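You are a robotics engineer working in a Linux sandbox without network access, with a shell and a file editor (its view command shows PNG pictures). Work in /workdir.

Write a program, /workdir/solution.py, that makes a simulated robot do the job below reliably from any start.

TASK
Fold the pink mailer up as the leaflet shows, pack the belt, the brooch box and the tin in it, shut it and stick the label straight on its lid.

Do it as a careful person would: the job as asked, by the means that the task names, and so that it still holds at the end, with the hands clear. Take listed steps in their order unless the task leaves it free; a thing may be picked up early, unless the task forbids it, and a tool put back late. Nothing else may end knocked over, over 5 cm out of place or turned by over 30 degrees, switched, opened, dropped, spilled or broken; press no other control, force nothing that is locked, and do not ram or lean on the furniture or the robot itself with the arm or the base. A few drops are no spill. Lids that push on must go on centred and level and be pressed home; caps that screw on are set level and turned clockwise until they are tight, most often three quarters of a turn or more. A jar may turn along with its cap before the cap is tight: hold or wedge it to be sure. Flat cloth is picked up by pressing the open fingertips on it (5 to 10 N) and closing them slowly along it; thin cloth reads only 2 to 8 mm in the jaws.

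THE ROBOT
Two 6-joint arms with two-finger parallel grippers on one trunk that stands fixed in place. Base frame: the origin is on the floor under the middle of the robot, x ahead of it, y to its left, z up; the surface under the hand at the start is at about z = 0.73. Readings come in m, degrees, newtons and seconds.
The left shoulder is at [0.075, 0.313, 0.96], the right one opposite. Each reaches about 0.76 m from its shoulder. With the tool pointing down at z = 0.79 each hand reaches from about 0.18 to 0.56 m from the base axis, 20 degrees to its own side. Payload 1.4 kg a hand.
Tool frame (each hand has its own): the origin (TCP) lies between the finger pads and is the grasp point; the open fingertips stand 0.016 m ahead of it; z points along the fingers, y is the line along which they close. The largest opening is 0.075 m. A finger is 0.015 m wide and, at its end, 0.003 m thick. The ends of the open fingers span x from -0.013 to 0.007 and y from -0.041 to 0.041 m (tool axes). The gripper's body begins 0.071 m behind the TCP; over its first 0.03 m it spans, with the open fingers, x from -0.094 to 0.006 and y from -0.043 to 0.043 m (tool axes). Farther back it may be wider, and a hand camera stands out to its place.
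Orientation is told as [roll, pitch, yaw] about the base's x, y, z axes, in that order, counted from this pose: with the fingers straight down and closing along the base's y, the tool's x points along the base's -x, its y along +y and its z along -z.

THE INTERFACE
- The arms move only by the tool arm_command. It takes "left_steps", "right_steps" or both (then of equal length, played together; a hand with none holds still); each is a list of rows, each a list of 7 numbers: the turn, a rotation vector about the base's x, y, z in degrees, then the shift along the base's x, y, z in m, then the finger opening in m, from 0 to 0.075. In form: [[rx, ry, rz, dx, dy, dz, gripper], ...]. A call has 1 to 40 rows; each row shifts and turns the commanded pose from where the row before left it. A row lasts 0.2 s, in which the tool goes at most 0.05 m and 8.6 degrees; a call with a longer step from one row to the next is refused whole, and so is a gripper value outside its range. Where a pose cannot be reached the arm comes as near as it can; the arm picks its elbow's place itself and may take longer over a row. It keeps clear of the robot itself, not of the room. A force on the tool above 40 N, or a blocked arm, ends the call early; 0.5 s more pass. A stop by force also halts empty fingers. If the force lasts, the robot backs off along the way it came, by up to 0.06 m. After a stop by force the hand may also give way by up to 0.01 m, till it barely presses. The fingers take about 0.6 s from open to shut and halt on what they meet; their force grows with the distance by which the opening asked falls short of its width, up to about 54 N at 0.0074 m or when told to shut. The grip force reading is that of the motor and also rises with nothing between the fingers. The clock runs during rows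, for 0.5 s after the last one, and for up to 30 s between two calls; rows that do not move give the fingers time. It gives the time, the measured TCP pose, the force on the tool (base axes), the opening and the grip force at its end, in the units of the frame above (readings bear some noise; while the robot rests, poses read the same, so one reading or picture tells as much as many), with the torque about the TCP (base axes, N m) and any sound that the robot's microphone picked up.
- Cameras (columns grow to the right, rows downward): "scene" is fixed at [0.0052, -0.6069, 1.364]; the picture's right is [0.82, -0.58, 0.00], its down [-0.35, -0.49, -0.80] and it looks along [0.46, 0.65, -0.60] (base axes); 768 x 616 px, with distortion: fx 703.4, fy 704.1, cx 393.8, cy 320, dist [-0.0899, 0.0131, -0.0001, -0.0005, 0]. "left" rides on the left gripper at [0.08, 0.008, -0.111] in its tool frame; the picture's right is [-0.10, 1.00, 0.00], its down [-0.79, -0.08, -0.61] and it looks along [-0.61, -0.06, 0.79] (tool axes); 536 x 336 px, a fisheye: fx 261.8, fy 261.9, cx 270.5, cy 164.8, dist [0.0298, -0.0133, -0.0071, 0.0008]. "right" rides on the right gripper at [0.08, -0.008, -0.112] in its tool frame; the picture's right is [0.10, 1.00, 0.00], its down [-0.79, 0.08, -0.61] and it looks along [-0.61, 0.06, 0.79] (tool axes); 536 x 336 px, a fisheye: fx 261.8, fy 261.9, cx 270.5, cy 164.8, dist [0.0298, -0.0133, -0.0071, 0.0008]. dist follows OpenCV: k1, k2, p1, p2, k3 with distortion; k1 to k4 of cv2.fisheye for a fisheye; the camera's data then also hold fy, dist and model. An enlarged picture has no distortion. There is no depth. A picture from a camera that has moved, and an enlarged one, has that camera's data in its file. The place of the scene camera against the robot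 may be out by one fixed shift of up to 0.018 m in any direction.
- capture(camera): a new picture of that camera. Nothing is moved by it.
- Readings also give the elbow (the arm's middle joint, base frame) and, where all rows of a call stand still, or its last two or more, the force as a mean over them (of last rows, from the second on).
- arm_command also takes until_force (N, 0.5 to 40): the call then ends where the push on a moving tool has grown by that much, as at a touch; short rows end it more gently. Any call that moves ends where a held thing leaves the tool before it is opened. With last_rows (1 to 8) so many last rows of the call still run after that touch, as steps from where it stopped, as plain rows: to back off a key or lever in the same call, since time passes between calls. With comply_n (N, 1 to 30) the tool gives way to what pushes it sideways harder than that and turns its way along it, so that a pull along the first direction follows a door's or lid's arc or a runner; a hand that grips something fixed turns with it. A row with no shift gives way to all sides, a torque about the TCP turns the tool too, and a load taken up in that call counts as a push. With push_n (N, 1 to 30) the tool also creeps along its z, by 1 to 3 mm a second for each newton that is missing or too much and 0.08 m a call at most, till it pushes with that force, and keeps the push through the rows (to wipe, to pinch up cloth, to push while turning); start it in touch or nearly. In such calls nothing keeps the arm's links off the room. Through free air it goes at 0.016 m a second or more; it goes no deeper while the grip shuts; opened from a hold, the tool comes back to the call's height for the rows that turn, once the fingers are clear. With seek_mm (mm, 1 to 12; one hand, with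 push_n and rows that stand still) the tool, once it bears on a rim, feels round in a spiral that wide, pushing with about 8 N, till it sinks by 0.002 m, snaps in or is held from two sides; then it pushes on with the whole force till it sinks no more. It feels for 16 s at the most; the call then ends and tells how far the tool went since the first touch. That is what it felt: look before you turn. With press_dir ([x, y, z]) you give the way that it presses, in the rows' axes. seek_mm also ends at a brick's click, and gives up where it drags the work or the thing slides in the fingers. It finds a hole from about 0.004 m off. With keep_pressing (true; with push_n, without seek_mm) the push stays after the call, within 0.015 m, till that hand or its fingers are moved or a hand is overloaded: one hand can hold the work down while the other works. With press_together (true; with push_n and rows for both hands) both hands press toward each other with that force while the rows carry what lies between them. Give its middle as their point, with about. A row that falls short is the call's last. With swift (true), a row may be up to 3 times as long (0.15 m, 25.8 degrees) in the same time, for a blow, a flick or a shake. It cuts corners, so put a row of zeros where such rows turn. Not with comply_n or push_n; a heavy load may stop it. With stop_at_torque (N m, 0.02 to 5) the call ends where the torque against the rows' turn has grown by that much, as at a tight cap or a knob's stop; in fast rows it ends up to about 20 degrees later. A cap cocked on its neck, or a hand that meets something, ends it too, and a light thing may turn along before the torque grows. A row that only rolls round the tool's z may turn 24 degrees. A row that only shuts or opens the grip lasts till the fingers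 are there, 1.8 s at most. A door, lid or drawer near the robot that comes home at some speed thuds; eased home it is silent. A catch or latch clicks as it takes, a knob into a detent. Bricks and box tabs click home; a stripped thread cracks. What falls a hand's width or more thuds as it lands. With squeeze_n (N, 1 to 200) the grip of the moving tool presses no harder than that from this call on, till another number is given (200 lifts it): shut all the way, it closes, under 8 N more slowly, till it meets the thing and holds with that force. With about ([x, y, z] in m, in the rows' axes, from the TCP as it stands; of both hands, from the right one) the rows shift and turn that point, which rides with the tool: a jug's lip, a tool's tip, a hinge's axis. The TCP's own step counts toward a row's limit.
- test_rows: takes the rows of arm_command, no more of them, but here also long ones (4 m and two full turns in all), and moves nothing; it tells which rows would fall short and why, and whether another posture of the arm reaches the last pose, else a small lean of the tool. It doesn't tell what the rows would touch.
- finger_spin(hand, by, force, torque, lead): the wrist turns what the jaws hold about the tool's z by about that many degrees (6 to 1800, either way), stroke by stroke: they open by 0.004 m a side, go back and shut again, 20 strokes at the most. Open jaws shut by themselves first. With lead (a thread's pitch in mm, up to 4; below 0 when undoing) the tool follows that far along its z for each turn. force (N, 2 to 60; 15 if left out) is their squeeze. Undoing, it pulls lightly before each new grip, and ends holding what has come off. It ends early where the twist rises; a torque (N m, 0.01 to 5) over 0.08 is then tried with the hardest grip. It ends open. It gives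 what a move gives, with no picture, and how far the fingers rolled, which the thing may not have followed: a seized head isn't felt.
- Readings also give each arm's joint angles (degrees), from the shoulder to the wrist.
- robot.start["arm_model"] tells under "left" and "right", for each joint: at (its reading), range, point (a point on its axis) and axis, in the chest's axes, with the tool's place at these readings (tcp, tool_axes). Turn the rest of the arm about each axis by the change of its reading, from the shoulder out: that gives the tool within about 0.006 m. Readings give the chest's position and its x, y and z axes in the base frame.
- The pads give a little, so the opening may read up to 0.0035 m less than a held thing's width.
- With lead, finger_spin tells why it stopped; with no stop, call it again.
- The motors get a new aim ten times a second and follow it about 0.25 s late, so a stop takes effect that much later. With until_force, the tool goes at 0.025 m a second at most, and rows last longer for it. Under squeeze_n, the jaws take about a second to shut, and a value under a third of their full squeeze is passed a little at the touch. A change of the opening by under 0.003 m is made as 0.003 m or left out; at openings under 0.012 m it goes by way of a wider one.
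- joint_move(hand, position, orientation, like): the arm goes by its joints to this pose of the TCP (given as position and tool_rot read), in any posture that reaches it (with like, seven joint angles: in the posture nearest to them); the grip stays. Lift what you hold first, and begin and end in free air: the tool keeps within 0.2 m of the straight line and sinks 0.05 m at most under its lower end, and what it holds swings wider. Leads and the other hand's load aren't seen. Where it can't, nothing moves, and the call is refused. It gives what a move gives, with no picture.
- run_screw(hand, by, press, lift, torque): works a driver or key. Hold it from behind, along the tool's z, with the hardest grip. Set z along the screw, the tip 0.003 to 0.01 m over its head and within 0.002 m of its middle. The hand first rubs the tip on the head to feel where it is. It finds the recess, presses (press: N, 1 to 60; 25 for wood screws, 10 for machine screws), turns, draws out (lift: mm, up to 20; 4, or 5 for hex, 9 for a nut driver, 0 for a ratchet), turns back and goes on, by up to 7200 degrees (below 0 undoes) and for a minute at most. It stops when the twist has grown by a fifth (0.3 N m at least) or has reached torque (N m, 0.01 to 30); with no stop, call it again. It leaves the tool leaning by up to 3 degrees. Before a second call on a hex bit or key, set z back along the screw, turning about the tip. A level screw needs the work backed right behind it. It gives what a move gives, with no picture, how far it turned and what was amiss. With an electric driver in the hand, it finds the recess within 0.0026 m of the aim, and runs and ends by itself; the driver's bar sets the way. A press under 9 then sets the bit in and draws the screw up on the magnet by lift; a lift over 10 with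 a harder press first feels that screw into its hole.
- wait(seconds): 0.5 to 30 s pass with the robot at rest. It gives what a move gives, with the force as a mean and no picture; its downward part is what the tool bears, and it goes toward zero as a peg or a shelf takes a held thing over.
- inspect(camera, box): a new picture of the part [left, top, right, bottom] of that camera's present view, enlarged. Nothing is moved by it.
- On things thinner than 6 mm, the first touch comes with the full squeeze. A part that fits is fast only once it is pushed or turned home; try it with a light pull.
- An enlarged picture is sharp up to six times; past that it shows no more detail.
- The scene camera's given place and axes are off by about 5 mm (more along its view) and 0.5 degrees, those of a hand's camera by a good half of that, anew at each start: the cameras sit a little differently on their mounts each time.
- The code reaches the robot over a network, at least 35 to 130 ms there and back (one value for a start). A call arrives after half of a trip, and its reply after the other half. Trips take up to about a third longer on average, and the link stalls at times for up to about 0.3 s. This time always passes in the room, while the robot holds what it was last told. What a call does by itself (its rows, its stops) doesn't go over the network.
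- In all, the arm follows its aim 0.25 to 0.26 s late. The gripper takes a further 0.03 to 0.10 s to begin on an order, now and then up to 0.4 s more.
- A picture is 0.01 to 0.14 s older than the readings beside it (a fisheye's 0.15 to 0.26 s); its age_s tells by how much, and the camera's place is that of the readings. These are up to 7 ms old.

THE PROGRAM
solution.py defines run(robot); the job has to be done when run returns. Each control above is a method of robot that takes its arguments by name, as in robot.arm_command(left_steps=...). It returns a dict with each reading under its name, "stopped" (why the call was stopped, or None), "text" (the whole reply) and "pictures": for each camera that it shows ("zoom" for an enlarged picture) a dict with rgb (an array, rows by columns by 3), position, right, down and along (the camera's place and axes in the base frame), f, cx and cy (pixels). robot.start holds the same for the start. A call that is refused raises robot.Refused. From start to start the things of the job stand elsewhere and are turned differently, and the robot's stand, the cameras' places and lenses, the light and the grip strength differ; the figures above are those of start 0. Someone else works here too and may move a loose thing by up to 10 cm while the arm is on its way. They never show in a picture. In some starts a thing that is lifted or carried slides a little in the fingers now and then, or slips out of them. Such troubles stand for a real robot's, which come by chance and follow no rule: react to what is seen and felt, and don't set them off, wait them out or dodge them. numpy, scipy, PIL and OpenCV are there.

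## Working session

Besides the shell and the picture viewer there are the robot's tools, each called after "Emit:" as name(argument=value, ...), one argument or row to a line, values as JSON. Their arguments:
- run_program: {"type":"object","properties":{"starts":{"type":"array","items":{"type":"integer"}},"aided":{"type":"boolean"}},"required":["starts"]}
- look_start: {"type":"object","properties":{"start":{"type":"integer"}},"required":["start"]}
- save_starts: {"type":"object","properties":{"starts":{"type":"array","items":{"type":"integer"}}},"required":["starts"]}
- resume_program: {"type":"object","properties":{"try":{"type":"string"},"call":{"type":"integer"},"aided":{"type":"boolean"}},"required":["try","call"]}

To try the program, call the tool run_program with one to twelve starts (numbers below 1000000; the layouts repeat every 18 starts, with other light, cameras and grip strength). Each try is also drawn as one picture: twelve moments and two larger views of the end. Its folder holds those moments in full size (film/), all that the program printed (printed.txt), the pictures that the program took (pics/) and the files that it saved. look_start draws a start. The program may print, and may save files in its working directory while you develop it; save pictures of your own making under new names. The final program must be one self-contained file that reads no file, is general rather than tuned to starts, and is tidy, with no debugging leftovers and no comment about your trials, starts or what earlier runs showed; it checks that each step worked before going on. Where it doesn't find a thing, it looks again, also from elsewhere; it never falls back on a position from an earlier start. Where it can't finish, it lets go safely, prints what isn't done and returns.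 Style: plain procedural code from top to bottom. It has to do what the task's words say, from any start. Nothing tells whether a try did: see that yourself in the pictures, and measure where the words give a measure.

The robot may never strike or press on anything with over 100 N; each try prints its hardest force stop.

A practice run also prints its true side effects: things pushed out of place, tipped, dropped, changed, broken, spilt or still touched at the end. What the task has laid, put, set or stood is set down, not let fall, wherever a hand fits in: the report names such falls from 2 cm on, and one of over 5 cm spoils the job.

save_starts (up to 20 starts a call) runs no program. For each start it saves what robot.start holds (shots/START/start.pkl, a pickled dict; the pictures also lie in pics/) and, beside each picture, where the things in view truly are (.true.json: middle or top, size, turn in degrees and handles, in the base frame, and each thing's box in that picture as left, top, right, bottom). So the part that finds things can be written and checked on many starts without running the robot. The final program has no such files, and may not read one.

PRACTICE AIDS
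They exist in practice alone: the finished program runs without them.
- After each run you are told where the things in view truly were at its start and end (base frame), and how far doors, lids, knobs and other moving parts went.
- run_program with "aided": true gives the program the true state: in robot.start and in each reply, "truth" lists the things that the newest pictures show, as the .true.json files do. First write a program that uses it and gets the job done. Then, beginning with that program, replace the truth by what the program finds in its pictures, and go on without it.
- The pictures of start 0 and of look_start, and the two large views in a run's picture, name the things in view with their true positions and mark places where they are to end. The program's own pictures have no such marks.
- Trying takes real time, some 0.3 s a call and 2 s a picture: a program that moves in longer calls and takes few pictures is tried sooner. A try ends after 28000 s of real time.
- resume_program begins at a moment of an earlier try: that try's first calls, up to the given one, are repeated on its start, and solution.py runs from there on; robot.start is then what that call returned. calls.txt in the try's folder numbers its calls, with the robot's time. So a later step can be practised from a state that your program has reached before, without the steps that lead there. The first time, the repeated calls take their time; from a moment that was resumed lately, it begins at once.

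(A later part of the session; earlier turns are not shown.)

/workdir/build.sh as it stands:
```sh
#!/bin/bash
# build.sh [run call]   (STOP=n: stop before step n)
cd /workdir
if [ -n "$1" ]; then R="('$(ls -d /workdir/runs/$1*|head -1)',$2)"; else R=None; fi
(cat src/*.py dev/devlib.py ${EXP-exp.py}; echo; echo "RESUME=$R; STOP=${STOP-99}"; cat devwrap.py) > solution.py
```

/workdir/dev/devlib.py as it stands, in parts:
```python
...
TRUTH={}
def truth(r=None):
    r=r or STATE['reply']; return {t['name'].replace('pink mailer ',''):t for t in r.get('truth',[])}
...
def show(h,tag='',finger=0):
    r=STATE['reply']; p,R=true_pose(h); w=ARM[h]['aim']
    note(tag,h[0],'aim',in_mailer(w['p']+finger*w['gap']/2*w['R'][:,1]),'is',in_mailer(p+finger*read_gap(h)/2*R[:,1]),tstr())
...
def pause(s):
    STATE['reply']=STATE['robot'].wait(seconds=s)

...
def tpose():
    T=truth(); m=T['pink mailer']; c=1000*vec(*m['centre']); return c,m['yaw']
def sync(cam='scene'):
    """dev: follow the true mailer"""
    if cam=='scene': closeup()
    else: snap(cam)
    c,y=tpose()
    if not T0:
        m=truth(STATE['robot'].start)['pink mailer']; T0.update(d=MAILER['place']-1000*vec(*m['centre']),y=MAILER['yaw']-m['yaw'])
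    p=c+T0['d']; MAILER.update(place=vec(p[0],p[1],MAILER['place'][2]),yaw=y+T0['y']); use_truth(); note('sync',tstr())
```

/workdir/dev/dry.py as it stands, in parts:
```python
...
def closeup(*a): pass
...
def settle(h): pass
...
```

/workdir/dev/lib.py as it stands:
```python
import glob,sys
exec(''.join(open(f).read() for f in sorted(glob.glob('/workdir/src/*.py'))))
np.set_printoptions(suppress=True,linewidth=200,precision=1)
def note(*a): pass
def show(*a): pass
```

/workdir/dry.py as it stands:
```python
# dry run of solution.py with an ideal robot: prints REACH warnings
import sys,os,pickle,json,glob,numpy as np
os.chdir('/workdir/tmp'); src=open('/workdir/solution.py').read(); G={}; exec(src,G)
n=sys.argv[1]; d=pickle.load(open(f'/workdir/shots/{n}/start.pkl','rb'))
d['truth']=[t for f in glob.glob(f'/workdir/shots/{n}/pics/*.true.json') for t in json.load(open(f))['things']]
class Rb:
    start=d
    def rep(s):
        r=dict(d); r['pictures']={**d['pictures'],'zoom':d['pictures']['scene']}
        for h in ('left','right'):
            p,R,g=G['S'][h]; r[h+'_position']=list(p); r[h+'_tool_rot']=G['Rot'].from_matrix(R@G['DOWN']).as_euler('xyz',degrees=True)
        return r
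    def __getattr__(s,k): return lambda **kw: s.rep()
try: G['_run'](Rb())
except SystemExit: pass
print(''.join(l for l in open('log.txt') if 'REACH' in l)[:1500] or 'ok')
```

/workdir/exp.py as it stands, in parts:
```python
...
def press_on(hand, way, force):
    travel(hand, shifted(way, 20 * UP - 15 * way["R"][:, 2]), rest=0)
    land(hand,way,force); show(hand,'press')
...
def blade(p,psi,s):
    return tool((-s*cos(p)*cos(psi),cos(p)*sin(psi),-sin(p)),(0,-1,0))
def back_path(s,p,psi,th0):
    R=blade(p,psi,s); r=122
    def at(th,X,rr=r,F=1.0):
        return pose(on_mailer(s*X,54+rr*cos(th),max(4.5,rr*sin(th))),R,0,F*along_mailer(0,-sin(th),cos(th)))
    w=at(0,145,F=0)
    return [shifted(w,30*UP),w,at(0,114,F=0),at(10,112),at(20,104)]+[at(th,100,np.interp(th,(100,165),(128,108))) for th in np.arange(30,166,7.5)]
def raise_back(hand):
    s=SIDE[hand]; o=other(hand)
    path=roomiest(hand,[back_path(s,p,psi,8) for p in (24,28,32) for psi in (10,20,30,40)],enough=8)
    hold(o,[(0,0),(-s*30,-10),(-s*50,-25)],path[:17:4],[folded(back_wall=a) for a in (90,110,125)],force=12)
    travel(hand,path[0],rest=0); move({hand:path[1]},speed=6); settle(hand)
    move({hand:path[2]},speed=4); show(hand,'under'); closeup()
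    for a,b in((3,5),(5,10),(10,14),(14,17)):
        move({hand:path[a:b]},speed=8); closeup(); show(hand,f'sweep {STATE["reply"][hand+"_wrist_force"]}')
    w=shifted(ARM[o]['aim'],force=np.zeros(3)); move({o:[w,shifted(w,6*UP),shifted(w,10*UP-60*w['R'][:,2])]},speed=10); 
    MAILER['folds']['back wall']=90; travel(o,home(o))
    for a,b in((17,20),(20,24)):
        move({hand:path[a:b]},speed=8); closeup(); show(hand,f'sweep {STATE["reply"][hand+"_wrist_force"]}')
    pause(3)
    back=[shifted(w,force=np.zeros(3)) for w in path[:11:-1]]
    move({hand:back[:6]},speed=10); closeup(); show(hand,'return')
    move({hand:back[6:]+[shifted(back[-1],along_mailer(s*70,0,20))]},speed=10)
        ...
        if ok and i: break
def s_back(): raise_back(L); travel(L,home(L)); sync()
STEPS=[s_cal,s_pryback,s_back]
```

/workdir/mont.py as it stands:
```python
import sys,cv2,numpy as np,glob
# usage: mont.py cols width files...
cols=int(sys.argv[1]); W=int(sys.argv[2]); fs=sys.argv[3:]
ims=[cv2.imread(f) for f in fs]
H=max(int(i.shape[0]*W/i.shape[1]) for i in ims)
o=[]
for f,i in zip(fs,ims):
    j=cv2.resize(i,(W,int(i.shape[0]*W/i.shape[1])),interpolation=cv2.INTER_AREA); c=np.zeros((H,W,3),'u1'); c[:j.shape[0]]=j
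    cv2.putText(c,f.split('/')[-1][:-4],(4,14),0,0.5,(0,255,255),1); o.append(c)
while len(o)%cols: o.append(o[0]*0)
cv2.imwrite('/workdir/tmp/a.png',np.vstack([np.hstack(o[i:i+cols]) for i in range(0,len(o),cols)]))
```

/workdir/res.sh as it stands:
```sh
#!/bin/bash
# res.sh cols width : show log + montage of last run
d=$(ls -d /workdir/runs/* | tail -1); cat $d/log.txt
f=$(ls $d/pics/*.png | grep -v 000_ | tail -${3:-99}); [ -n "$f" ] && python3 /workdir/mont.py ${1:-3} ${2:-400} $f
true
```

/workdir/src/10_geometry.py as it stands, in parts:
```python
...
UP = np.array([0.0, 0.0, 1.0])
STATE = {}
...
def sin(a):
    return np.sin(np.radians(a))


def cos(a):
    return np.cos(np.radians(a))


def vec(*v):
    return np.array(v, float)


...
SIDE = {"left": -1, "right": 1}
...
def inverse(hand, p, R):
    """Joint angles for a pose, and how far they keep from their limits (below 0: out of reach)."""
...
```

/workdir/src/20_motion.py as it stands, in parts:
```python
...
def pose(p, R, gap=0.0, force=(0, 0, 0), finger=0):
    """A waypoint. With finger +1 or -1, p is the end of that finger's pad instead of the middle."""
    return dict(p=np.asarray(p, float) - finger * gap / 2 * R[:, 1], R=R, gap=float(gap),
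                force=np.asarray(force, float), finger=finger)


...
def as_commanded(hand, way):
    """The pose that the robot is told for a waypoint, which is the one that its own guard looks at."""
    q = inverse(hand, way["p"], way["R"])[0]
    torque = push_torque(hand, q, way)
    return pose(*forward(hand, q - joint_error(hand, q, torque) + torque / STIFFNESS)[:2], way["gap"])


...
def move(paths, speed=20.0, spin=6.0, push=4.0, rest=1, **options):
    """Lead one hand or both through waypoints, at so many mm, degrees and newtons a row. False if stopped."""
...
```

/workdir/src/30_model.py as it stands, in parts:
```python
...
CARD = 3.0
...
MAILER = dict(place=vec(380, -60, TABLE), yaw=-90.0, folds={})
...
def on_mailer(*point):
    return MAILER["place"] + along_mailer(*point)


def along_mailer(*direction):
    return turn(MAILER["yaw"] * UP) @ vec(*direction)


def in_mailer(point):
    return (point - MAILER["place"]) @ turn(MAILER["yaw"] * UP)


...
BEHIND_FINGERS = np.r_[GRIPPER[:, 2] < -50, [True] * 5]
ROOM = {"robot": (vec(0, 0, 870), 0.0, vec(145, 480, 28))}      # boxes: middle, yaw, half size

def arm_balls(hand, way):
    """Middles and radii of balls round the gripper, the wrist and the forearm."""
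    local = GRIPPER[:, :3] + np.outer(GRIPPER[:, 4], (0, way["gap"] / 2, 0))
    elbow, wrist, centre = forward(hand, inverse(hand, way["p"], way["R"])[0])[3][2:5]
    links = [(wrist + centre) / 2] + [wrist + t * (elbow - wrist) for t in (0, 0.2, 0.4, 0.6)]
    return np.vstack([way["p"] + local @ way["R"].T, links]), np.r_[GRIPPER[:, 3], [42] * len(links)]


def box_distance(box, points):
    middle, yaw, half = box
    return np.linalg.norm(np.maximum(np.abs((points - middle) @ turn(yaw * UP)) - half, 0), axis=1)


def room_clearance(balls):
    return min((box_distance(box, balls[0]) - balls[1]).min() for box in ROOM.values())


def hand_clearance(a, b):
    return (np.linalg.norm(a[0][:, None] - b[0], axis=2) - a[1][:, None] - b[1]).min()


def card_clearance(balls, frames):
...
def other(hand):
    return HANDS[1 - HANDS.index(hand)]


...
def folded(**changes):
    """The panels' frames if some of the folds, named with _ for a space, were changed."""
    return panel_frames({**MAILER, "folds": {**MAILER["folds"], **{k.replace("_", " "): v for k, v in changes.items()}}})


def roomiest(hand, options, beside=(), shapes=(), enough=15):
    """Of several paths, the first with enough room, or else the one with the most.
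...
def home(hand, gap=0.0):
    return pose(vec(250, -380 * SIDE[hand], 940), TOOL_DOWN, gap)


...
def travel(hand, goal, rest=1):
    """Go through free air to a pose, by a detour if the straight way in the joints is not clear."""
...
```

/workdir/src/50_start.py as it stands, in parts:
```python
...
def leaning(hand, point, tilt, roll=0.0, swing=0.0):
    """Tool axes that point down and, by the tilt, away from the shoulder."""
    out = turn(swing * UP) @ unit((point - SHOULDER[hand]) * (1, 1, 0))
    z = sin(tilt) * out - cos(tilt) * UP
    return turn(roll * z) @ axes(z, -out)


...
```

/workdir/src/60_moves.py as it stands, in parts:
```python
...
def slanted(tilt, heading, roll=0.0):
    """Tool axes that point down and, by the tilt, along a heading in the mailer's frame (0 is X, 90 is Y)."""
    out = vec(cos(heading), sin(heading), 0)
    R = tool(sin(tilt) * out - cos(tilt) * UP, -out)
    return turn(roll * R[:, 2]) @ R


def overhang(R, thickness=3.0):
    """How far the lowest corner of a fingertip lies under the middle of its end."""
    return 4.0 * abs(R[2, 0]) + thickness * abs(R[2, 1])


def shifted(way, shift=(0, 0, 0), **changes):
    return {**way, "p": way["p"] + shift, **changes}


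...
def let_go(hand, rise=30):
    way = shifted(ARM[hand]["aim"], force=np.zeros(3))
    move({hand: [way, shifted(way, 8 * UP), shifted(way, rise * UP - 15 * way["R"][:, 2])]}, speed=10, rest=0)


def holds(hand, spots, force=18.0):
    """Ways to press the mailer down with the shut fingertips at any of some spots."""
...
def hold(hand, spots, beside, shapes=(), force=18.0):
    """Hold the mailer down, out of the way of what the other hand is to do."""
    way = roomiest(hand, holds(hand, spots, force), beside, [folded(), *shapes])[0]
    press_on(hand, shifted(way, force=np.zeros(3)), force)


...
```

Emit:
run_program(
  starts=[13],
  aided=true,
)

```text
start 13: the program ran to its end; ended at 286 s after 236 calls; force stops 0; side effects: none; picture: runs/031_start13/film.png
truly, at the start (base frame, m): pink mailer middle [0.347, -0.066, 0.731], turned -88.0 degrees; belt middle [0.309, 0.276, 0.744], turned -87.0 degrees; pink mailer inside top [0.351, -0.066, 0.733], turned -88.0 degrees; brooch box middle [0.389, 0.281, 0.744], turned -83.0 degrees; tin middle [0.469, 0.285, 0.744], turned -87.0 degrees; label middle [0.414, -0.302, 0.805], turned -121.0 degrees; pink mailer front wall middle [0.263, -0.068, 0.731], turned to 0.0 degrees (shut 90.0, open 0.0); pink mailer back wall middle [0.432, -0.064, 0.731], turned to -0.0 degrees (shut 90.0, open 0.0); pink mailer right outer wall middle [0.35, -0.185, 0.731], turned to -0.0 degrees (shut 90.0, open 0.0); pink mailer right front ear middle [0.267, -0.177, 0.731], turned to -0.0 degrees (shut 90.0, open 0.0); pink mailer left outer wall middle [0.344, 0.053, 0.731], turned to -0.0 degrees (shut 90.0, open 0.0); pink mailer left front ear middle [0.261, 0.041, 0.731], turned to -0.0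 degrees (shut 90.0, open 0.0); pink mailer right wall top middle [0.351, -0.219, 0.731], turned to 0.0 degrees (shut 90.0, open 0.0); pink mailer right back ear middle [0.433, -0.172, 0.731], turned to 0.0 degrees (shut 90.0, open 0.0); pink mailer left back ear middle [0.427, 0.045, 0.731], turned to 0.0 degrees (shut 90.0, open 0.0); pink mailer left wall top middle [0.343, 0.087, 0.731], turned to 0.0 degrees (shut 90.0, open 0.0)
truly, at the end (base frame, m): pink mailer middle [0.349, -0.068, 0.732], turned -91.0 degrees; belt middle [0.309, 0.276, 0.744], turned -87.0 degrees; pink mailer inside top [0.353, -0.068, 0.733], turned -91.0 degrees; brooch box middle [0.389, 0.281, 0.744], turned -83.0 degrees; tin middle [0.469, 0.285, 0.744], turned -87.0 degrees; label middle [0.414, -0.302, 0.805], turned -121.0 degrees; pink mailer right inner wall middle [0.345, -0.254, 0.732], turned to -0.0 degrees (shut 90.0, open 0.0); order tray middle [0.389, 0.281, 0.736], turned -87.0 degrees; label feeder middle [0.453, -0.326, 0.767], turned -121.0 degrees; pink mailer right wall top middle [0.346, -0.221, 0.732], turned to 0.0 degrees (shut 90.0, open 0.0); pink mailer right front ear middle [0.264, -0.175, 0.732], turned to 0.0 degrees (shut 90.0, open 0.0); pink mailer right outer wall middle [0.347, -0.187, 0.732], turned to 0.0 degrees (shut 90.0, open 0.0); pink mailer right back ear middle [0.429, -0.179, 0.74], turned to 0.0 degrees (shut 90.0, open 0.0); pink mailer left inner wall middle [0.354, 0.118, 0.732], turned to 0.1 degrees (shut 90.0, open 0.0); pink mailer front wall middle [0.265, -0.066, 0.732], turned to 0.2 degrees (shut 90.0, open 0.0); pink mailer right lid wing middle [0.51, -0.171, 0.763], turned to 0.1 degrees (shut 90.0, open 0.0)
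truly, parts that move: pink mailer front wall turns from 90 (shut) to 0 (open) degrees: 0 at the start, 0 to 0.2 on the way, 0.2 at the end; pink mailer back wall turns from 90 (shut) to 0 (open) degrees: -0 at the start, -0 to 49.2 on the way, 16.7 at the end; pink mailer right outer wall turns from 90 (shut) to 0 (open) degrees: -0 at the start, -0 to -0 on the way, 0 at the end; pink mailer right front ear turns from 90 (shut) to 0 (open) degrees: -0 at the start, -0 to -0 on the way, 0 at the end; pink mailer left outer wall turns from 90 (shut) to 0 (open) degrees: -0 at the start, -0 to 1.1 on the way, 0 at the end; pink mailer left front ear turns from 90 (shut) to 0 (open) degrees: -0 at the start, -0 to 1.3 on the way, 1.2 at the end; pink mailer right wall top turns from 90 (shut) to 0 (open) degrees: 0 at the start, 0 to 0 on the way, 0 at the end; pink mailer right back ear turns from 90 (shut) to 0 (open) degrees: 0 at the start, 0 to 0.1 on the way, 0 at the end
```

```bash
cd /workdir && ./res.sh 4 400 12
```

```text
0 ===== 0 s_cal
41 calibration views right 10
73 calibration views left 10
82 press l aim [-110.   -0.    3.] is [-110.1   -1.9    0.4] M[347 -66 731] -88 t0 
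92 press l aim [-20.  120.    4.1] is [-19.7 121.    1.9] M[347 -66 732] -88 t0 
102 press l aim [-20. -85.   3.] is [-19.8 -86.4   2. ] M[347 -66 732] -88 t0 
115 press r aim [110.   0.   3.] is [109.1  -1.3   1.8] M[347 -66 731] -88 t0 
125 press r aim [ 20. 120.   3.] is [ 19.  120.2   1.5] M[347 -66 732] -88 t0 
135 press r aim [ 20. -85.   3.] is [ 20.5 -86.9   3.3] M[347 -66 732] -88 t0 
139 calibrated [350.7 -66.9 730.3] -88.9 [(array([ 1. , -0.2, -0.1, -1.7,  2.2,  1. ]), array([-0.4,  2.9, -2.5, -0. , -0.1, -0.2])), (array([-0.4, -0.4,  0.1, -0.7,  0.2,  1.4]), array([-1.8,  1.2,  6.5, -0. , -0.1, -0.1]))]
139 touch misses [np.float64(-1.2), np.float64(-0.1), np.float64(0.5), np.float64(-0.4), np.float64(-0.1), np.float64(1.0)]
140 sync M[347 -66 732] -88 t0 
140 ===== 1 s_pryback
152 settle left 3 [-1.  -0.6 -1.2]
158 land l aim [-99.  115.5  -0. ] is [-98.4 116.6   0.1] M[347 -66 731] -88 t0 
160 shut 68.8 l aim [-99.  111.5   0.2] is [-96.6 111.1   0.9] M[348 -66 732] -88 t0 
163 up 66.9 l aim [-99.  106.7  24.1] is [-97.1 106.1  24.9] M[347 -66 733] -88 t1 bw=24 lbe=7 lfe=1 low=1
166 sync M[347 -66 732] -88 t0 bw=4 lfe=1 l=-2
172 settle left 1 [-0.7 -0.3  0.4]
178 land l aim [-99.  115.5  -0. ] is [-99.7 115.9  -0.1] M[347 -66 731] -88 t0 bw=4 lfe=1 l=-2
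180 shut 70.3 l aim [-99.  111.5   0.2] is [-97.5 112.2   0.5] M[349 -66 732] -89 t0 bw=5 lfe=1 l=-2
183 up 61.6 l aim [-99.  102.5  32.8] is [-98.  100.3  32.1] M[346 -66 733] -89 t1 bw=36 lbe=6 lfe=1 low=1 l=-1
186 sync M[346 -66 732] -89 t0 bw=9 lfe=1 l=-1
186 ===== 2 s_back
186 tight right 14.5
194 press r aim [ 30. -10.   5.] is [26.5 -7.1  5.7] M[346 -66 731] -89 t0 bw=9
202 settle left 2 [ 0.8 -0.   0.2]
204 under l aim [-114.   176.     4.5] is [-113.7  173.     2.6] M[346 -66 731] -89 t0 bw=10 l=-1
208 sweep [1.0, 0.4, -1.8] l aim [-104.   168.6   41.7] is [-107.5  168.4   38.3] M[348 -67 731] -90 t0 bw=23 llw=9 l=1
211 sweep [1.1, 0.3, -2.8] l aim [-100.   118.   110.9] is [-104.   119.7  102.1] M[349 -68 731] -91 t0 bw=49 llw=36 l=6
214 sweep [1.2, -0.3, 0.1] l aim [-100.   54.  128.] is [-99.3  51.9 124. ] M[349 -68 731] -91 t0 bw=17 llw=23
217 sweep [0.3, 0.7, -1.0] l aim [-100.     6.5  114.7] is [-99.2   1.3 111.8] M[349 -68 731] -91 t0 bw=17 lfe=1
224 sweep [0.4, 0.6, 0.4] l aim [-100.   -28.9   82.9] is [-99.9 -34.5  78.6] M[349 -68 732] -91 t0 bw=17 lfe=1 llw=23 l=-1
227 sweep [-1.0, 0.5, 2.1] l aim [-100.   -50.3   28. ] is [-99.2 -50.9  25.4] M[349 -68 732] -91 t0 bw=17 lfe=1 llw=23
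231 return l aim [-100.   -18.8   94.8] is [-97.6 -17.4 100. ] M[349 -68 732] -91 t0 bw=17 lfe=1 llw=23 l=-1
236 sync M[349 -68 732] -91 t0 
236 ===== 3 
```

View /workdir/tmp/a.png

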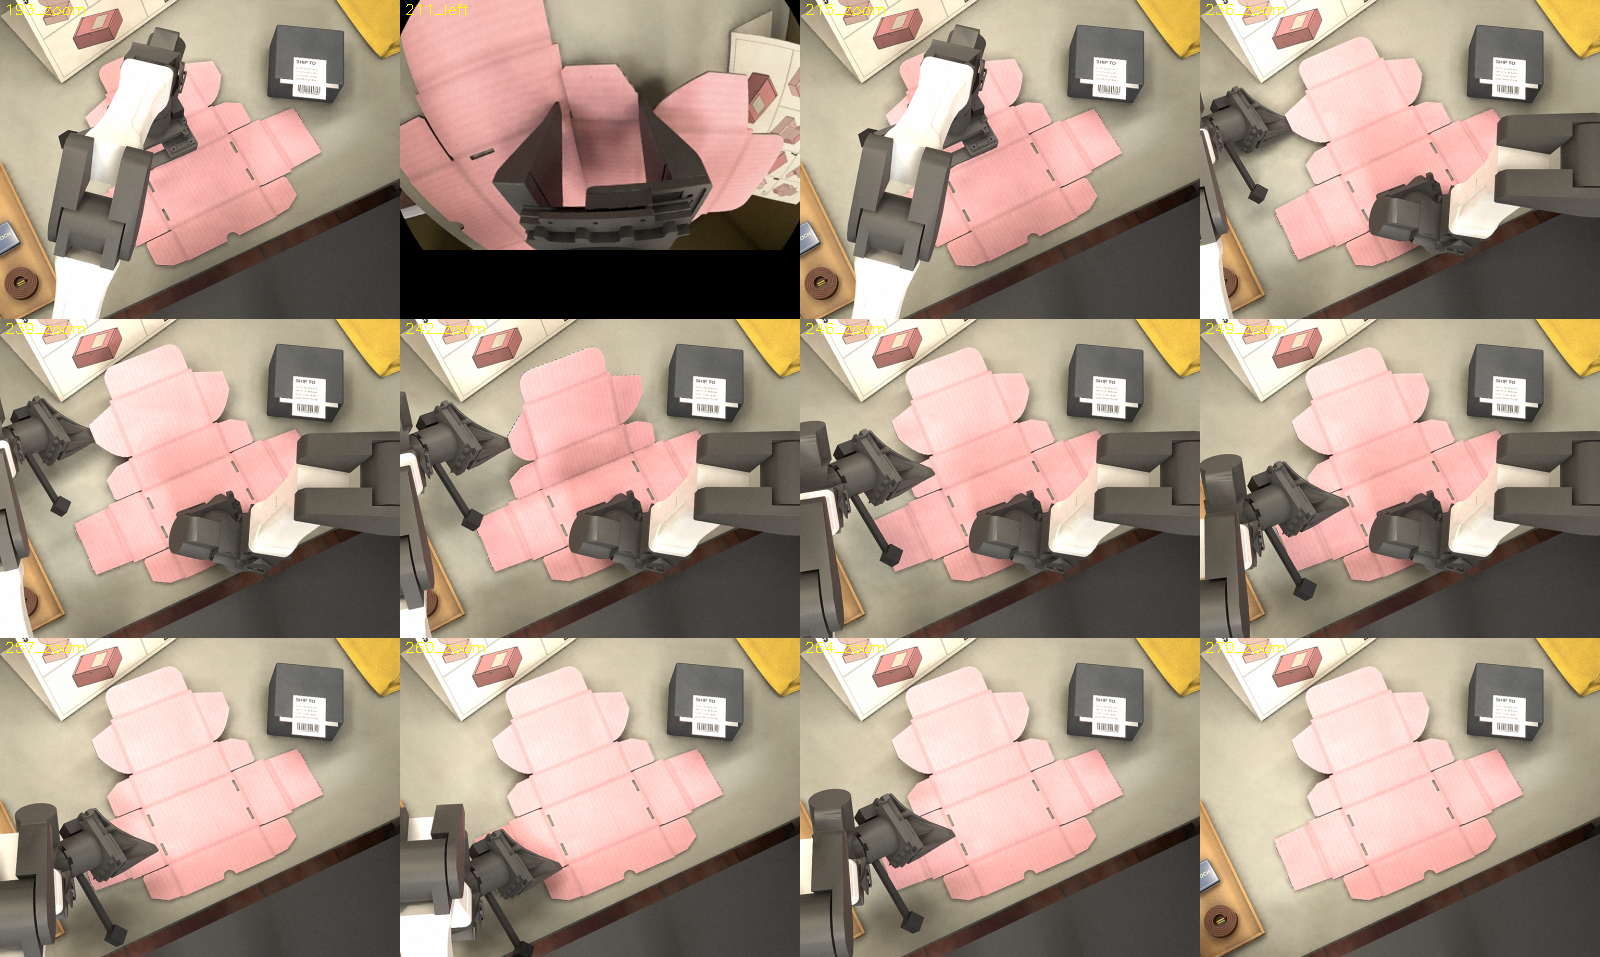

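```bash
cd /workdir && python3 - <<'E'
s=open('exp.py').read()
a=s.index("def back_path"); b=s.index("def raise_back")
s=s[:a]+'''def back_path(s,p,psi,p1,psi1):
    def at(th,X,F=0.7):
        r=np.interp(th,(0,120,168),(184,184,112)); R=blade(np.interp(th,(50,130),(p,p1)),np.interp(th,(50,130),(psi,psi1)),s)
        return pose(on_mailer(s*X,54+r*cos(th),max(6,r*sin(th))),R,0,F*along_mailer(0,-sin(th),cos(th)))
    w=at(0,95,F=0)
    return [shifted(w,30*UP),w,at(0,56,F=0),at(10,54),at(20,50)]+[at(th,45) for th in np.arange(30,169,7.5)]
'''+s[b:]
s=s.replace("[back_path(s,p,psi,8) for p in (24,28,32) for psi in (10,20,30,40)]","[back_path(s,p,psi,p1,psi1) for p in (24,28,32) for psi in (15,25,35) for p1,psi1 in ((55,0),(50,15),(65,15))]")
open('exp.py','w').write(s)
E
./build.sh 031 186 && python3 dev/dry.py 031 186
```

```text
-- s_back
tight right 14.456535444384471
ok
```

Emit:
resume_program(
  try="031_start13",
  call=186,
  aided=true,
)

```text
start 13: the program ran to its end; ended at 295 s after 52 calls; force stops 0; side effects: order box left front ear is still touched; picture: runs/032_start13/film.png
truly, at the start (base frame, m): pink mailer middle [0.347, -0.066, 0.731], turned -88.0 degrees; belt middle [0.309, 0.276, 0.744], turned -87.0 degrees; pink mailer inside top [0.351, -0.066, 0.733], turned -88.0 degrees; brooch box middle [0.389, 0.281, 0.744], turned -83.0 degrees; tin middle [0.469, 0.285, 0.744], turned -87.0 degrees; label middle [0.414, -0.302, 0.805], turned -121.0 degrees; pink mailer front wall middle [0.263, -0.068, 0.731], turned to 0.0 degrees (shut 90.0, open 0.0); pink mailer back wall middle [0.432, -0.064, 0.731], turned to -0.0 degrees (shut 90.0, open 0.0); pink mailer right outer wall middle [0.35, -0.185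, 0.731], turned to -0.0 degrees (shut 90.0, open 0.0); pink mailer right front ear middle [0.267, -0.177, 0.731], turned to -0.0 degrees (shut 90.0, open 0.0); pink mailer left outer wall middle [0.344, 0.053, 0.731], turned to -0.0 degrees (shut 90.0, open 0.0); pink mailer left front ear middle [0.261, 0.041, 0.731], turned to -0.0 degrees (shut 90.0, open 0.0); pink mailer right wall top middle [0.351, -0.219, 0.731], turned to 0.0 degrees (shut 90.0, open 0.0); pink mailer right back ear middle [0.433, -0.172, 0.731], turned to 0.0 degrees (shut 90.0, open 0.0); pink mailer left back ear middle [0.427, 0.045, 0.731], turned to 0.0 degrees (shut 90.0, open 0.0); pink mailer left wall top middle [0.343, 0.087, 0.731], turned to 0.0 degrees (shut 90.0, open 0.0)
truly, at the end (base frame, m): pink mailer middle [0.222, -0.1, 0.737], turned -64.0 degrees; belt middle [0.309, 0.276, 0.744], turned -87.0 degrees; pink mailer inside top [0.224, -0.099, 0.74], turned -64.0 degrees; brooch box middle [0.389, 0.281, 0.744], turned -83.0 degrees; tin middle [0.469, 0.285, 0.744], turned -87.0 degrees; label middle [0.414, -0.302, 0.805], turned -121.0 degrees; pink mailer right inner wall middle [0.303, -0.265, 0.765], turned to 0.0 degrees (shut 90.0, open 0.0); pink mailer right wall top middle [0.289, -0.236, 0.76], turned to 0.0 degrees (shut 90.0, open 0.0); pink mailer right outer wall middle [0.274, -0.206, 0.755], turned to 0.1 degrees (shut 90.0, open 0.0); pink mailer right lid wing middle [0.331, -0.135, 0.875], turned to 0.1 degrees (shut 90.0, open 0.0); pink mailer right front ear middle [0.199, -0.235, 0.73], turned to 0.6 degrees (shut 90.0, open 0.0); pink mailer right back ear middle [0.32, -0.164, 0.796], turned to 0.0 degrees (shut 90.0, open 0.0); order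 tray middle [0.389, 0.281, 0.736], turned -87.0 degrees; label feeder middle [0.453, -0.326, 0.767], turned -121.0 degrees; pink mailer lid middle [0.288, -0.047, 0.86], turned to 1.2 degrees (shut 90.0, open 0.0); pink mailer left lid wing middle [0.244, 0.041, 0.846], turned to -0.4 degrees (shut 90.0, open 0.0)
truly, parts that move: pink mailer front wall turns from 90 (shut) to 0 (open) degrees: 0 at the start, 0 to 1.2 on the way, 1.2 at the end; pink mailer back wall turns from 90 (shut) to 0 (open) degrees: -0 at the start, -0 to 112.1 on the way, 57 at the end; pink mailer right outer wall turns from 90 (shut) to 0 (open) degrees: -0 at the start, -0 to 0.2 on the way, 0.1 at the end; pink mailer right front ear turns from 90 (shut) to 0 (open) degrees: -0 at the start, -0 to 0.6 on the way, 0.6 at the end; pink mailer left outer wall turns from 90 (shut) to 0 (open) degrees: -0 at the start, -0.1 to 1.1 on the way, 0.3 at the end; pink mailer left front ear turns from 90 (shut) to 0 (open) degrees: -0 at the start, -0 to 1.3 on the way, 1.3 at the end; pink mailer right wall top turns from 90 (shut) to 0 (open) degrees: 0 at the start, 0 to 0 on the way, 0 at the end; pink mailer right back ear turns from 90 (shut) to 0 (open) degrees: 0 at the start, 0 to 0.1 on the way, 0 at the end
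```

```bash
cd /workdir && ./res.sh 5 300 10
```

```text
186 ===== 2 s_back
186 tight right 14.5
194 press r aim [ 30. -10.   5.] is [26.8 -6.5  5.9] M[346 -66 731] -89 t0 bw=9
204 settle left 3 [-0.2 -0.6  0.6]
206 under l aim [-56. 238.   6.] is [-57.  242.6  10.2] M[346 -66 731] -89 t0 bw=10 l=-1
210 sweep [3.6, -0.3, -1.5] l aim [-50.  226.9  62.9] is [-53.4 224.7  57.3] M[347 -66 731] -89 t0 bw=23 l=3
213 sweep [1.8, 1.2, -1.7] l aim [-45.  146.  159.3] is [-50.9 145.8 147.3] M[349 -68 731] -91 t0 bw=59 l=9
216 sweep [2.9, 0.5, 0.4] l aim [-45.  54. 184.] is [-47.7  54.6 179.6] M[350 -69 731] -92 t0 bw=90 l=8 tf=1
219 sweep [1.1, 0.4, 0.1] l aim [-45.  -16.4 170. ] is [-44.4 -17.7 169.2] M[350 -69 731] -92 t0 bw=112 l=7 tf=1
226 sweep [2.4, -0.3, 1.0] l aim [-45.  -60.2 114.2] is [-46.6 -63.6 110.9] M[229 -90 737] -62 t14 bw=67 l=2 tf=1
229 sweep [3.7, -0.1, 3.4] l aim [-45.  -58.5  30.2] is [-42.2 -55.6  36.3] M[228 -93 736] -62 t10 bw=63 l=2 tf=1
233 return l aim [-45.  -51.2 137.1] is [-45.  -50.8 138.8] M[ 222 -100  737] -64 t19 bw=59 l=1 tf=1
238 sync M[ 222 -100  737] -64 t19 l=1 rfe=1
238 ===== 3 
```

View /workdir/tmp/a.png

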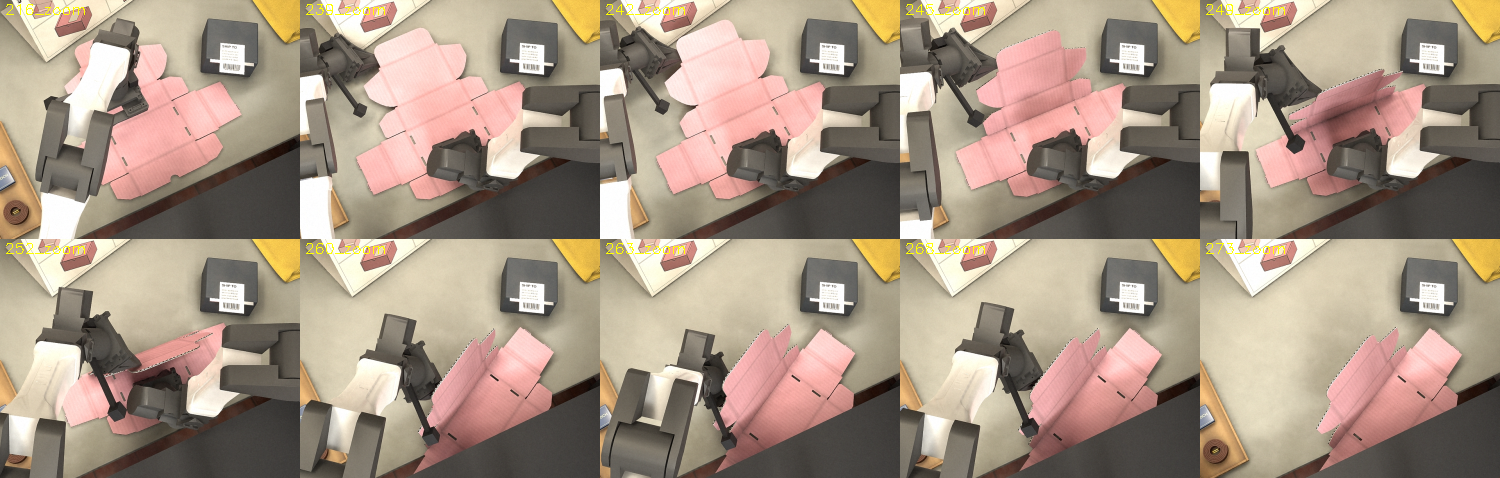

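```bash
cd /workdir
python3 - <<'E'
s=open('exp.py').read()
a=s.index("def back_path"); b=s.index("L,Rr=")
s=s[:a]+'''def back_path(s,p,psi,p1,psi1,r1):
    def at(th,X,F=0.7):
        r=np.interp(th,(0,120,160),(184,184,r1)); R=blade(np.interp(th,(50,130),(p,p1)),np.interp(th,(50,130),(psi,psi1)),s)
        return pose(on_mailer(s*X,54+r*cos(th),max(6,r*sin(th))),R,0,F*along_mailer(0,-sin(th),cos(th)))
    w=at(0,95,F=0)
    return [shifted(w,30*UP),w,at(0,56,F=0),at(10,54),at(20,50)]+[at(th,45) for th in np.arange(30,161,10)]
def side_holds(hand,force):
    s=SIDE[hand]
    for tilt in (58,52,46,40):
        for swing in (0,15,30,-15,45):
            for roll in (90,-90,60,-60):
                R=slanted(tilt,90+s*(90-swing),roll*s)
                yield [pose(on_mailer(s*74,-8,CARD+overhang(R)),R,force=-force*UP)]
def raise_back(hand):
    s=SIDE[hand]; o=other(hand)
    path=roomiest(hand,[back_path(s,p,psi,p1,psi1,r1) for r1 in (150,125,105) for p in (24,28,32) for psi in (15,25,35) for p1,psi1 in ((55,0),(50,15),(65,15))],enough=8)
    way=roomiest(o,side_holds(o,12),path[::3]+path[-1:],[folded(back_wall=a) for a in (0,90,110,125,140,155)],enough=8)[0]
    press_on(o,shifted(way,force=np.zeros(3)),12)
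    travel(hand,path[0],rest=0); move({hand:path[1]},speed=6); settle(hand)
    move({hand:path[2]},speed=4); show(hand,'under')
    for a,b in((3,9),(9,14),(14,17),(17,19)):
        move({hand:path[a:b]},speed=8); closeup(); show(hand,f'sweep {STATE["reply"][hand+"_wrist_force"]}')
    pause(15); closeup(); show(hand,'dwelt')
    back=[shifted(w,force=np.zeros(3)) for w in path[:8:-1]]
    move({hand:back+[shifted(back[-1],along_mailer(s*70,0,20))]},speed=12); closeup(); show(hand,'return')
    let_go(o); MAILER['folds']['back wall']=85
    travel(o,home(o))
'''+s[b:]
open('exp.py','w').write(s)
s=open('src/30_model.py').read()
s=s.replace('''ROOM = {"robot": (vec(0, 0, 870), 0.0, vec(145, 480, 28))}''','''ROOM = {"robot": (vec(0, 0, 870), 0.0, vec(145, 480, 28))}''')
open('src/30_model.py','w').write(s)
s=open('dev/devlib.py').read()
s=s.replace("    c,y=tpose()\n","""    c,y=tpose(); T=truth()
    if 'label feeder' in T: ROOM['feeder']=(1000*vec(*T['label feeder']['centre']),T['label feeder']['yaw'],vec(62,62,40))
""")
open('dev/devlib.py','w').write(s)
s=open('exp.py').read()
s=s.replace("def s_back(): raise_back","def s_back():\n    ROOM['feeder']=(vec(453,-326,767),-121,vec(62,62,40)); raise_back")
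open('exp.py','w').write(s)
E
./build.sh 031 186 && python3 dev/dry.py 031 186
```

```text
-- s_back
tight right 0Traceback (most recent call last):
  File "/workdir/dev/dry.py", line 31, in <module>
    for s in STEPS[first:]: print('--',s.__name__); s()
                                                    ~^^
  File "<string>", line 65, in s_back
  File "<string>", line 47, in raise_back
  File "<string>", line 505, in roomiest
Failed: there is no room for the right hand to work
```

```bash
cd /workdir && cat > dev/ld.py <<'E'
# load(run,call): src + exp + saved state, for offline scripts
exec(open('/workdir/dev/lib.py').read())
import pickle
def note(*a): pass
T0={}; TRUTH={}
exec(open('/workdir/exp.py').read())
def load(run,call):
    S=pickle.load(open(glob.glob(f'/workdir/runs/{run}*')[0]+f'/state_{call}.pkl','rb'))
    for k,v in S['g'].items(): globals()[k].clear(); globals()[k].update(v)
def why(hand,path,beside=(),shapes=()):
    out=[]
    for way in path:
        o=as_commanded(hand,way); balls,told=arm_balls(hand,way),arm_balls(hand,o); body=tuple(v[BEHIND_FINGERS] for v in balls)
        out.append([inverse(hand,way['p'],way['R'])[1],inverse(hand,o['p'],o['R'])[1],room_clearance(balls),(box_distance(ROOM["robot"], told[0]) - told[1]).min(),
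          min([hand_clearance(balls,arm_balls(other(hand),w)) for w in beside]+[999]),*[card_clearance(body,f) for f in shapes]])
    return np.min(out,0).round()
E
cat > tmp/t.py <<'E'
exec(open('/workdir/dev/ld.py').read()); load('031',186)
ROOM['feeder']=(vec(453,-326,767),-121,vec(62,62,40))
path=roomiest(L,[back_path(-1,p,psi,p1,psi1,r1) for r1 in (150,125,105) for p in (24,28,32) for psi in (15,25,35) for p1,psi1 in ((55,0),(50,15),(65,15))],enough=8)
print(in_mailer(path[-1]['p']),path[-1]['R'][:,2])
for tilt in (64,58,50,42):
  for swing in (0,20,40):
    for roll in (90,-90):
        R=slanted(tilt,90+(90-swing),roll); w=pose(on_mailer(74,-8,CARD+overhang(R)),R,force=-12*UP)
        print(tilt,swing,roll,why(Rr,[w],path[::3]+path[-1:],[folded(back_wall=a) for a in (90,110,125,140,155)]))
E
python3 tmp/t.py
```

```text
[-45.  -87.   51.3] [ 0.  -0.6 -0.8]
64 0 90 [ 24.  32. -25. 102. 143. -10. -13. -13. -12. -10.]
64 0 -90 [-59. -60. -24. 101. 142.   6.   6.   6.  -6. -12.]
64 20 90 [ 29.  32.  14.  70. 142.   6.   1. -11.  -8.  -9.]
64 20 -90 [-14. -12.  -1.   1. 131.   6.   6.   6.   1. -15.]
64 40 90 [ -2.   4.  25.  18. 140.   6.   6.   6.  -2. -12.]
64 40 -90 [-35. -26. -42. -42.  98.   6.   6.   6.   4. -13.]
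58 0 90 [ 30.  38. -11.  95. 143. -10. -15. -10. -10.  -9.]
58 0 -90 [-60. -59. -24.  96. 142.  12.  12.   3. -10. -13.]
58 20 90 [ 33.  32.  15.  62. 141.   2.  -4. -10. -14. -12.]
58 20 -90 [-16. -15.   0.   8. 127.  12.  12.  12.  -8. -15.]
58 40 90 [ 12.  17.  35.  28. 138.  12.  12.   5. -11. -10.]
58 40 -90 [-19. -10. -34. -41.  94.  12.  12.  12.  -5. -15.]
50 0 90 [ 38.  46.  -5.  87. 142. -10. -12. -14. -12.  -8.]
50 0 -90 [-55. -54.  -8.  89. 140.  19.  19.  -9. -15. -13.]
50 20 90 [ 34.  33.  16.  54. 141.  -6.  -8. -11. -15. -11.]
50 20 -90 [-17. -16.   6.  19. 120.  19.  19.   6. -13. -17.]
50 40 90 [ 19.  18.  44.  37. 131.  19.  11.  -1. -13.  -9.]
50 40 -90 [  5.   6. -17. -25.  89.  19.  19.  19. -16. -16.]
42 0 90 [ 46.  52.  -1.  81. 142. -12. -13. -13. -13.  -3.]
42 0 -90 [-50. -49.   7.  84. 137.  16.  16. -15. -15. -13.]
42 20 90 [ 36.  35.  17.  51. 141.  -9. -15. -16. -10.  -9.]
42 20 -90 [-17. -16.  17.  35. 113.  25.  25.  -2. -19. -14.]
42 40 90 [ 22.  21.  43.  34. 123.  17.   5. -15. -13. -13.]
42 40 -90 [ 10.   9.  10.  -0.  83.  25.  25.   9. -15. -15.]
```

```bash
cd /workdir && python3 - <<'E'
s=open('exp.py').read()
a=s.index("def side_holds"); b=s.index("L,Rr=")
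s=s[:a]+'''def holds(hand,spots,force):
    for gap in (60,0):
        for tilt in (20,32,8,44):
            for swing in (0,25,-25,50,-50,75,-75,100):
                for x,y in spots:
                    point=on_mailer(x,y,CARD); R=leaning(hand,point,tilt,0,swing*SIDE[hand])
                    yield [pose(point+overhang(R)*UP,R,gap,-force*UP)]
def raise_back(hand):
    s=SIDE[hand]; o=other(hand)
    path=roomiest(hand,[back_path(s,p,psi,p1,psi1,r1) for r1 in (150,125,105) for p in (24,28,32) for psi in (15,25,35) for p1,psi1 in ((55,0),(50,15),(65,15))],enough=8)
    hold(o,[(0,-10),(-s*30,-15)],path[:13:3],[folded(back_wall=a) for a in (70,100)],force=14)
    travel(hand,path[0],rest=0); move({hand:path[1]},speed=6); settle(hand)
    move({hand:path[2]},speed=4); show(hand,'under')
    move({hand:path[3:13]},speed=10); closeup(); show(hand,'first')
    move({hand:[shifted(w,force=np.zeros(3)) for w in path[12:5:-1]]},speed=12); closeup(); show(hand,'eased')
    let_go(o); MAILER['folds']['back wall']=50
    hold(o,[(-s*170,0),(-s*150,0)],path[6::3]+path[-1:],[folded(back_wall=a) for a in (70,90,110,125,140,160)],force=16)
    for a,b in((7,12),(12,16),(16,19)):
        move({hand:path[a:b]},speed=10); closeup(); show(hand,f'sweep {STATE["reply"][hand+"_wrist_force"]}')
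    pause(15); closeup(); show(hand,'dwelt')
    back=[shifted(w,force=np.zeros(3)) for w in path[:8:-1]]
    move({hand:back+[shifted(back[-1],along_mailer(s*70,0,20))]},speed=12); closeup(); show(hand,'return')
    let_go(o); MAILER['folds']['back wall']=85
    travel(o,home(o))
'''+s[b:]
open('exp.py','w').write(s)
E
./build.sh 031 186 && python3 dev/dry.py 031 186
```

```text
-- s_back
tight right 14.983593342843662
ok
```

Emit:
resume_program(
  try="031_start13",
  call=186,
  aided=true,
)

```text
start 13: the program ran to its end; ended at 217 s after 1 calls; force stops 0; side effects: none; picture: runs/033_start13/film.png
truly, at the start (base frame, m): pink mailer middle [0.347, -0.066, 0.731], turned -88.0 degrees; belt middle [0.309, 0.276, 0.744], turned -87.0 degrees; pink mailer inside top [0.351, -0.066, 0.733], turned -88.0 degrees; brooch box middle [0.389, 0.281, 0.744], turned -83.0 degrees; tin middle [0.469, 0.285, 0.744], turned -87.0 degrees; label middle [0.414, -0.302, 0.805], turned -121.0 degrees; pink mailer front wall middle [0.263, -0.068, 0.731], turned to 0.0 degrees (shut 90.0, open 0.0); pink mailer back wall middle [0.432, -0.064, 0.731], turned to -0.0 degrees (shut 90.0, open 0.0); pink mailer right outer wall middle [0.35, -0.185, 0.731], turned to -0.0 degrees (shut 90.0, open 0.0); pink mailer right front ear middle [0.267, -0.177, 0.731], turned to -0.0 degrees (shut 90.0, open 0.0); pink mailer left outer wall middle [0.344, 0.053, 0.731], turned to -0.0 degrees (shut 90.0, open 0.0); pink mailer left front ear middle [0.261, 0.041, 0.731], turned to -0.0 degrees (shut 90.0, open 0.0); pink mailer right wall top middle [0.351, -0.219, 0.731], turned to 0.0 degrees (shut 90.0, open 0.0); pink mailer right back ear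 middle [0.433, -0.172, 0.731], turned to 0.0 degrees (shut 90.0, open 0.0); pink mailer left back ear middle [0.427, 0.045, 0.731], turned to 0.0 degrees (shut 90.0, open 0.0); pink mailer left wall top middle [0.343, 0.087, 0.731], turned to 0.0 degrees (shut 90.0, open 0.0)
truly, at the end (base frame, m): pink mailer middle [0.346, -0.066, 0.732], turned -89.0 degrees; belt middle [0.309, 0.276, 0.744], turned -87.0 degrees; pink mailer inside top [0.35, -0.066, 0.733], turned -89.0 degrees; brooch box middle [0.389, 0.281, 0.744], turned -83.0 degrees; tin middle [0.469, 0.285, 0.744], turned -87.0 degrees; label middle [0.414, -0.302, 0.805], turned -121.0 degrees; pink mailer left back ear middle [0.426, 0.045, 0.736], turned to 0.4 degrees (shut 90.0, open 0.0); pink mailer left lid wing middle [0.51, 0.037, 0.748], turned to 0.0 degrees (shut 90.0, open 0.0); pink mailer left outer wall middle [0.343, 0.053, 0.732], turned to 0.0 degrees (shut 90.0, open 0.0); pink mailer back wall middle [0.43, -0.064, 0.736], turned to 9.0 degrees (shut 90.0, open 0.0); pink mailer left wall top middle [0.342, 0.087, 0.732], turned to 0.3 degrees (shut 90.0, open 0.0); pink mailer left inner wall middle [0.341, 0.12, 0.732], turned to 0.1 degrees (shut 90.0, open 0.0); pink mailer lid middle [0.512, -0.062, 0.748], turned to -1.2 degrees (shut 90.0, open 0.0); pink mailer left front ear middle [0.26, 0.041, 0.732], turned to 1.3 degrees (shut 90.0, open 0.0); pink mailer tuck flap middle [0.59, -0.06, 0.759], turned to -0.0 degrees (shut 90.0, open 0.0); pink mailer front wall middle [0.262, -0.068, 0.732], turned to 0.2 degrees (shut 90.0, open 0.0)
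truly, parts that move: pink mailer front wall turns from 90 (shut) to 0 (open) degrees: 0 at the start, 0 to 0.2 on the way, 0.2 at the end; pink mailer back wall turns from 90 (shut) to 0 (open) degrees: -0 at the start, -0 to 9 on the way, 9 at the end; pink mailer right outer wall turns from 90 (shut) to 0 (open) degrees: -0 at the start, -0 to -0 on the way, -0 at the end; pink mailer right front ear turns from 90 (shut) to 0 (open) degrees: -0 at the start, -0 to -0 on the way, -0 at the end; pink mailer left outer wall turns from 90 (shut) to 0 (open) degrees: -0 at the start, -0 to -0 on the way, 0 at the end; pink mailer left front ear turns from 90 (shut) to 0 (open) degrees: -0 at the start, -0 to 1.3 on the way, 1.3 at the end; pink mailer right wall top turns from 90 (shut) to 0 (open) degrees: 0 at the start, 0 to 0 on the way, 0 at the end; pink mailer right back ear turns from 90 (shut) to 0 (open) degrees: 0 at the start, 0 to 0 on the way, 0 at the end
FAILED Failed("the arms cannot make a move: right hand would fall short: row 25 (row 25: the arm would meet the robot's body; short by 0.022 m and 4.0 degrees; no clear posture reaches the last pose from here; it does with the tool turned by [-3.0, 15.0, 0.0] degrees about the base axes)")
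```

```bash
cd /workdir && ./res.sh 4 340 8
```

```text
186 ===== 2 s_back
187 SHORT right hand would fall short: row 25 (row 25: the arm would meet the robot's body; short by 0.022 m and 4.0 degrees; no clear posture reaches the last pose from here; it does with the tool turned by [-3.0, 15.0, 0.0] degrees about the base axes)
187 EXC   File "solution.py", line 538, in travel
    if not move({hand: ways}, speed=45, spin=8.3, rest=rest):
           ~~~~^^^^^^^^^^^^^^^^^^^^^^^^^^^^^^^^^^^^^^^^^^^^^
  File "solution.py", line 275, in move
    return send(rows, **options)
  File "solution.py", line 249, in send
    raise Failed("the arms cannot make a move: " + verdict)
<run_path>.Failed: the arms cannot make a move: right hand would fall short: row 25 (row 25: the arm would meet the robot's body; short by 0.022 m and 4.0 degrees; no clear posture reaches the last pose from here; it does with the tool turned by [-3.0, 15.0, 0.0] degrees about the base axes)
```

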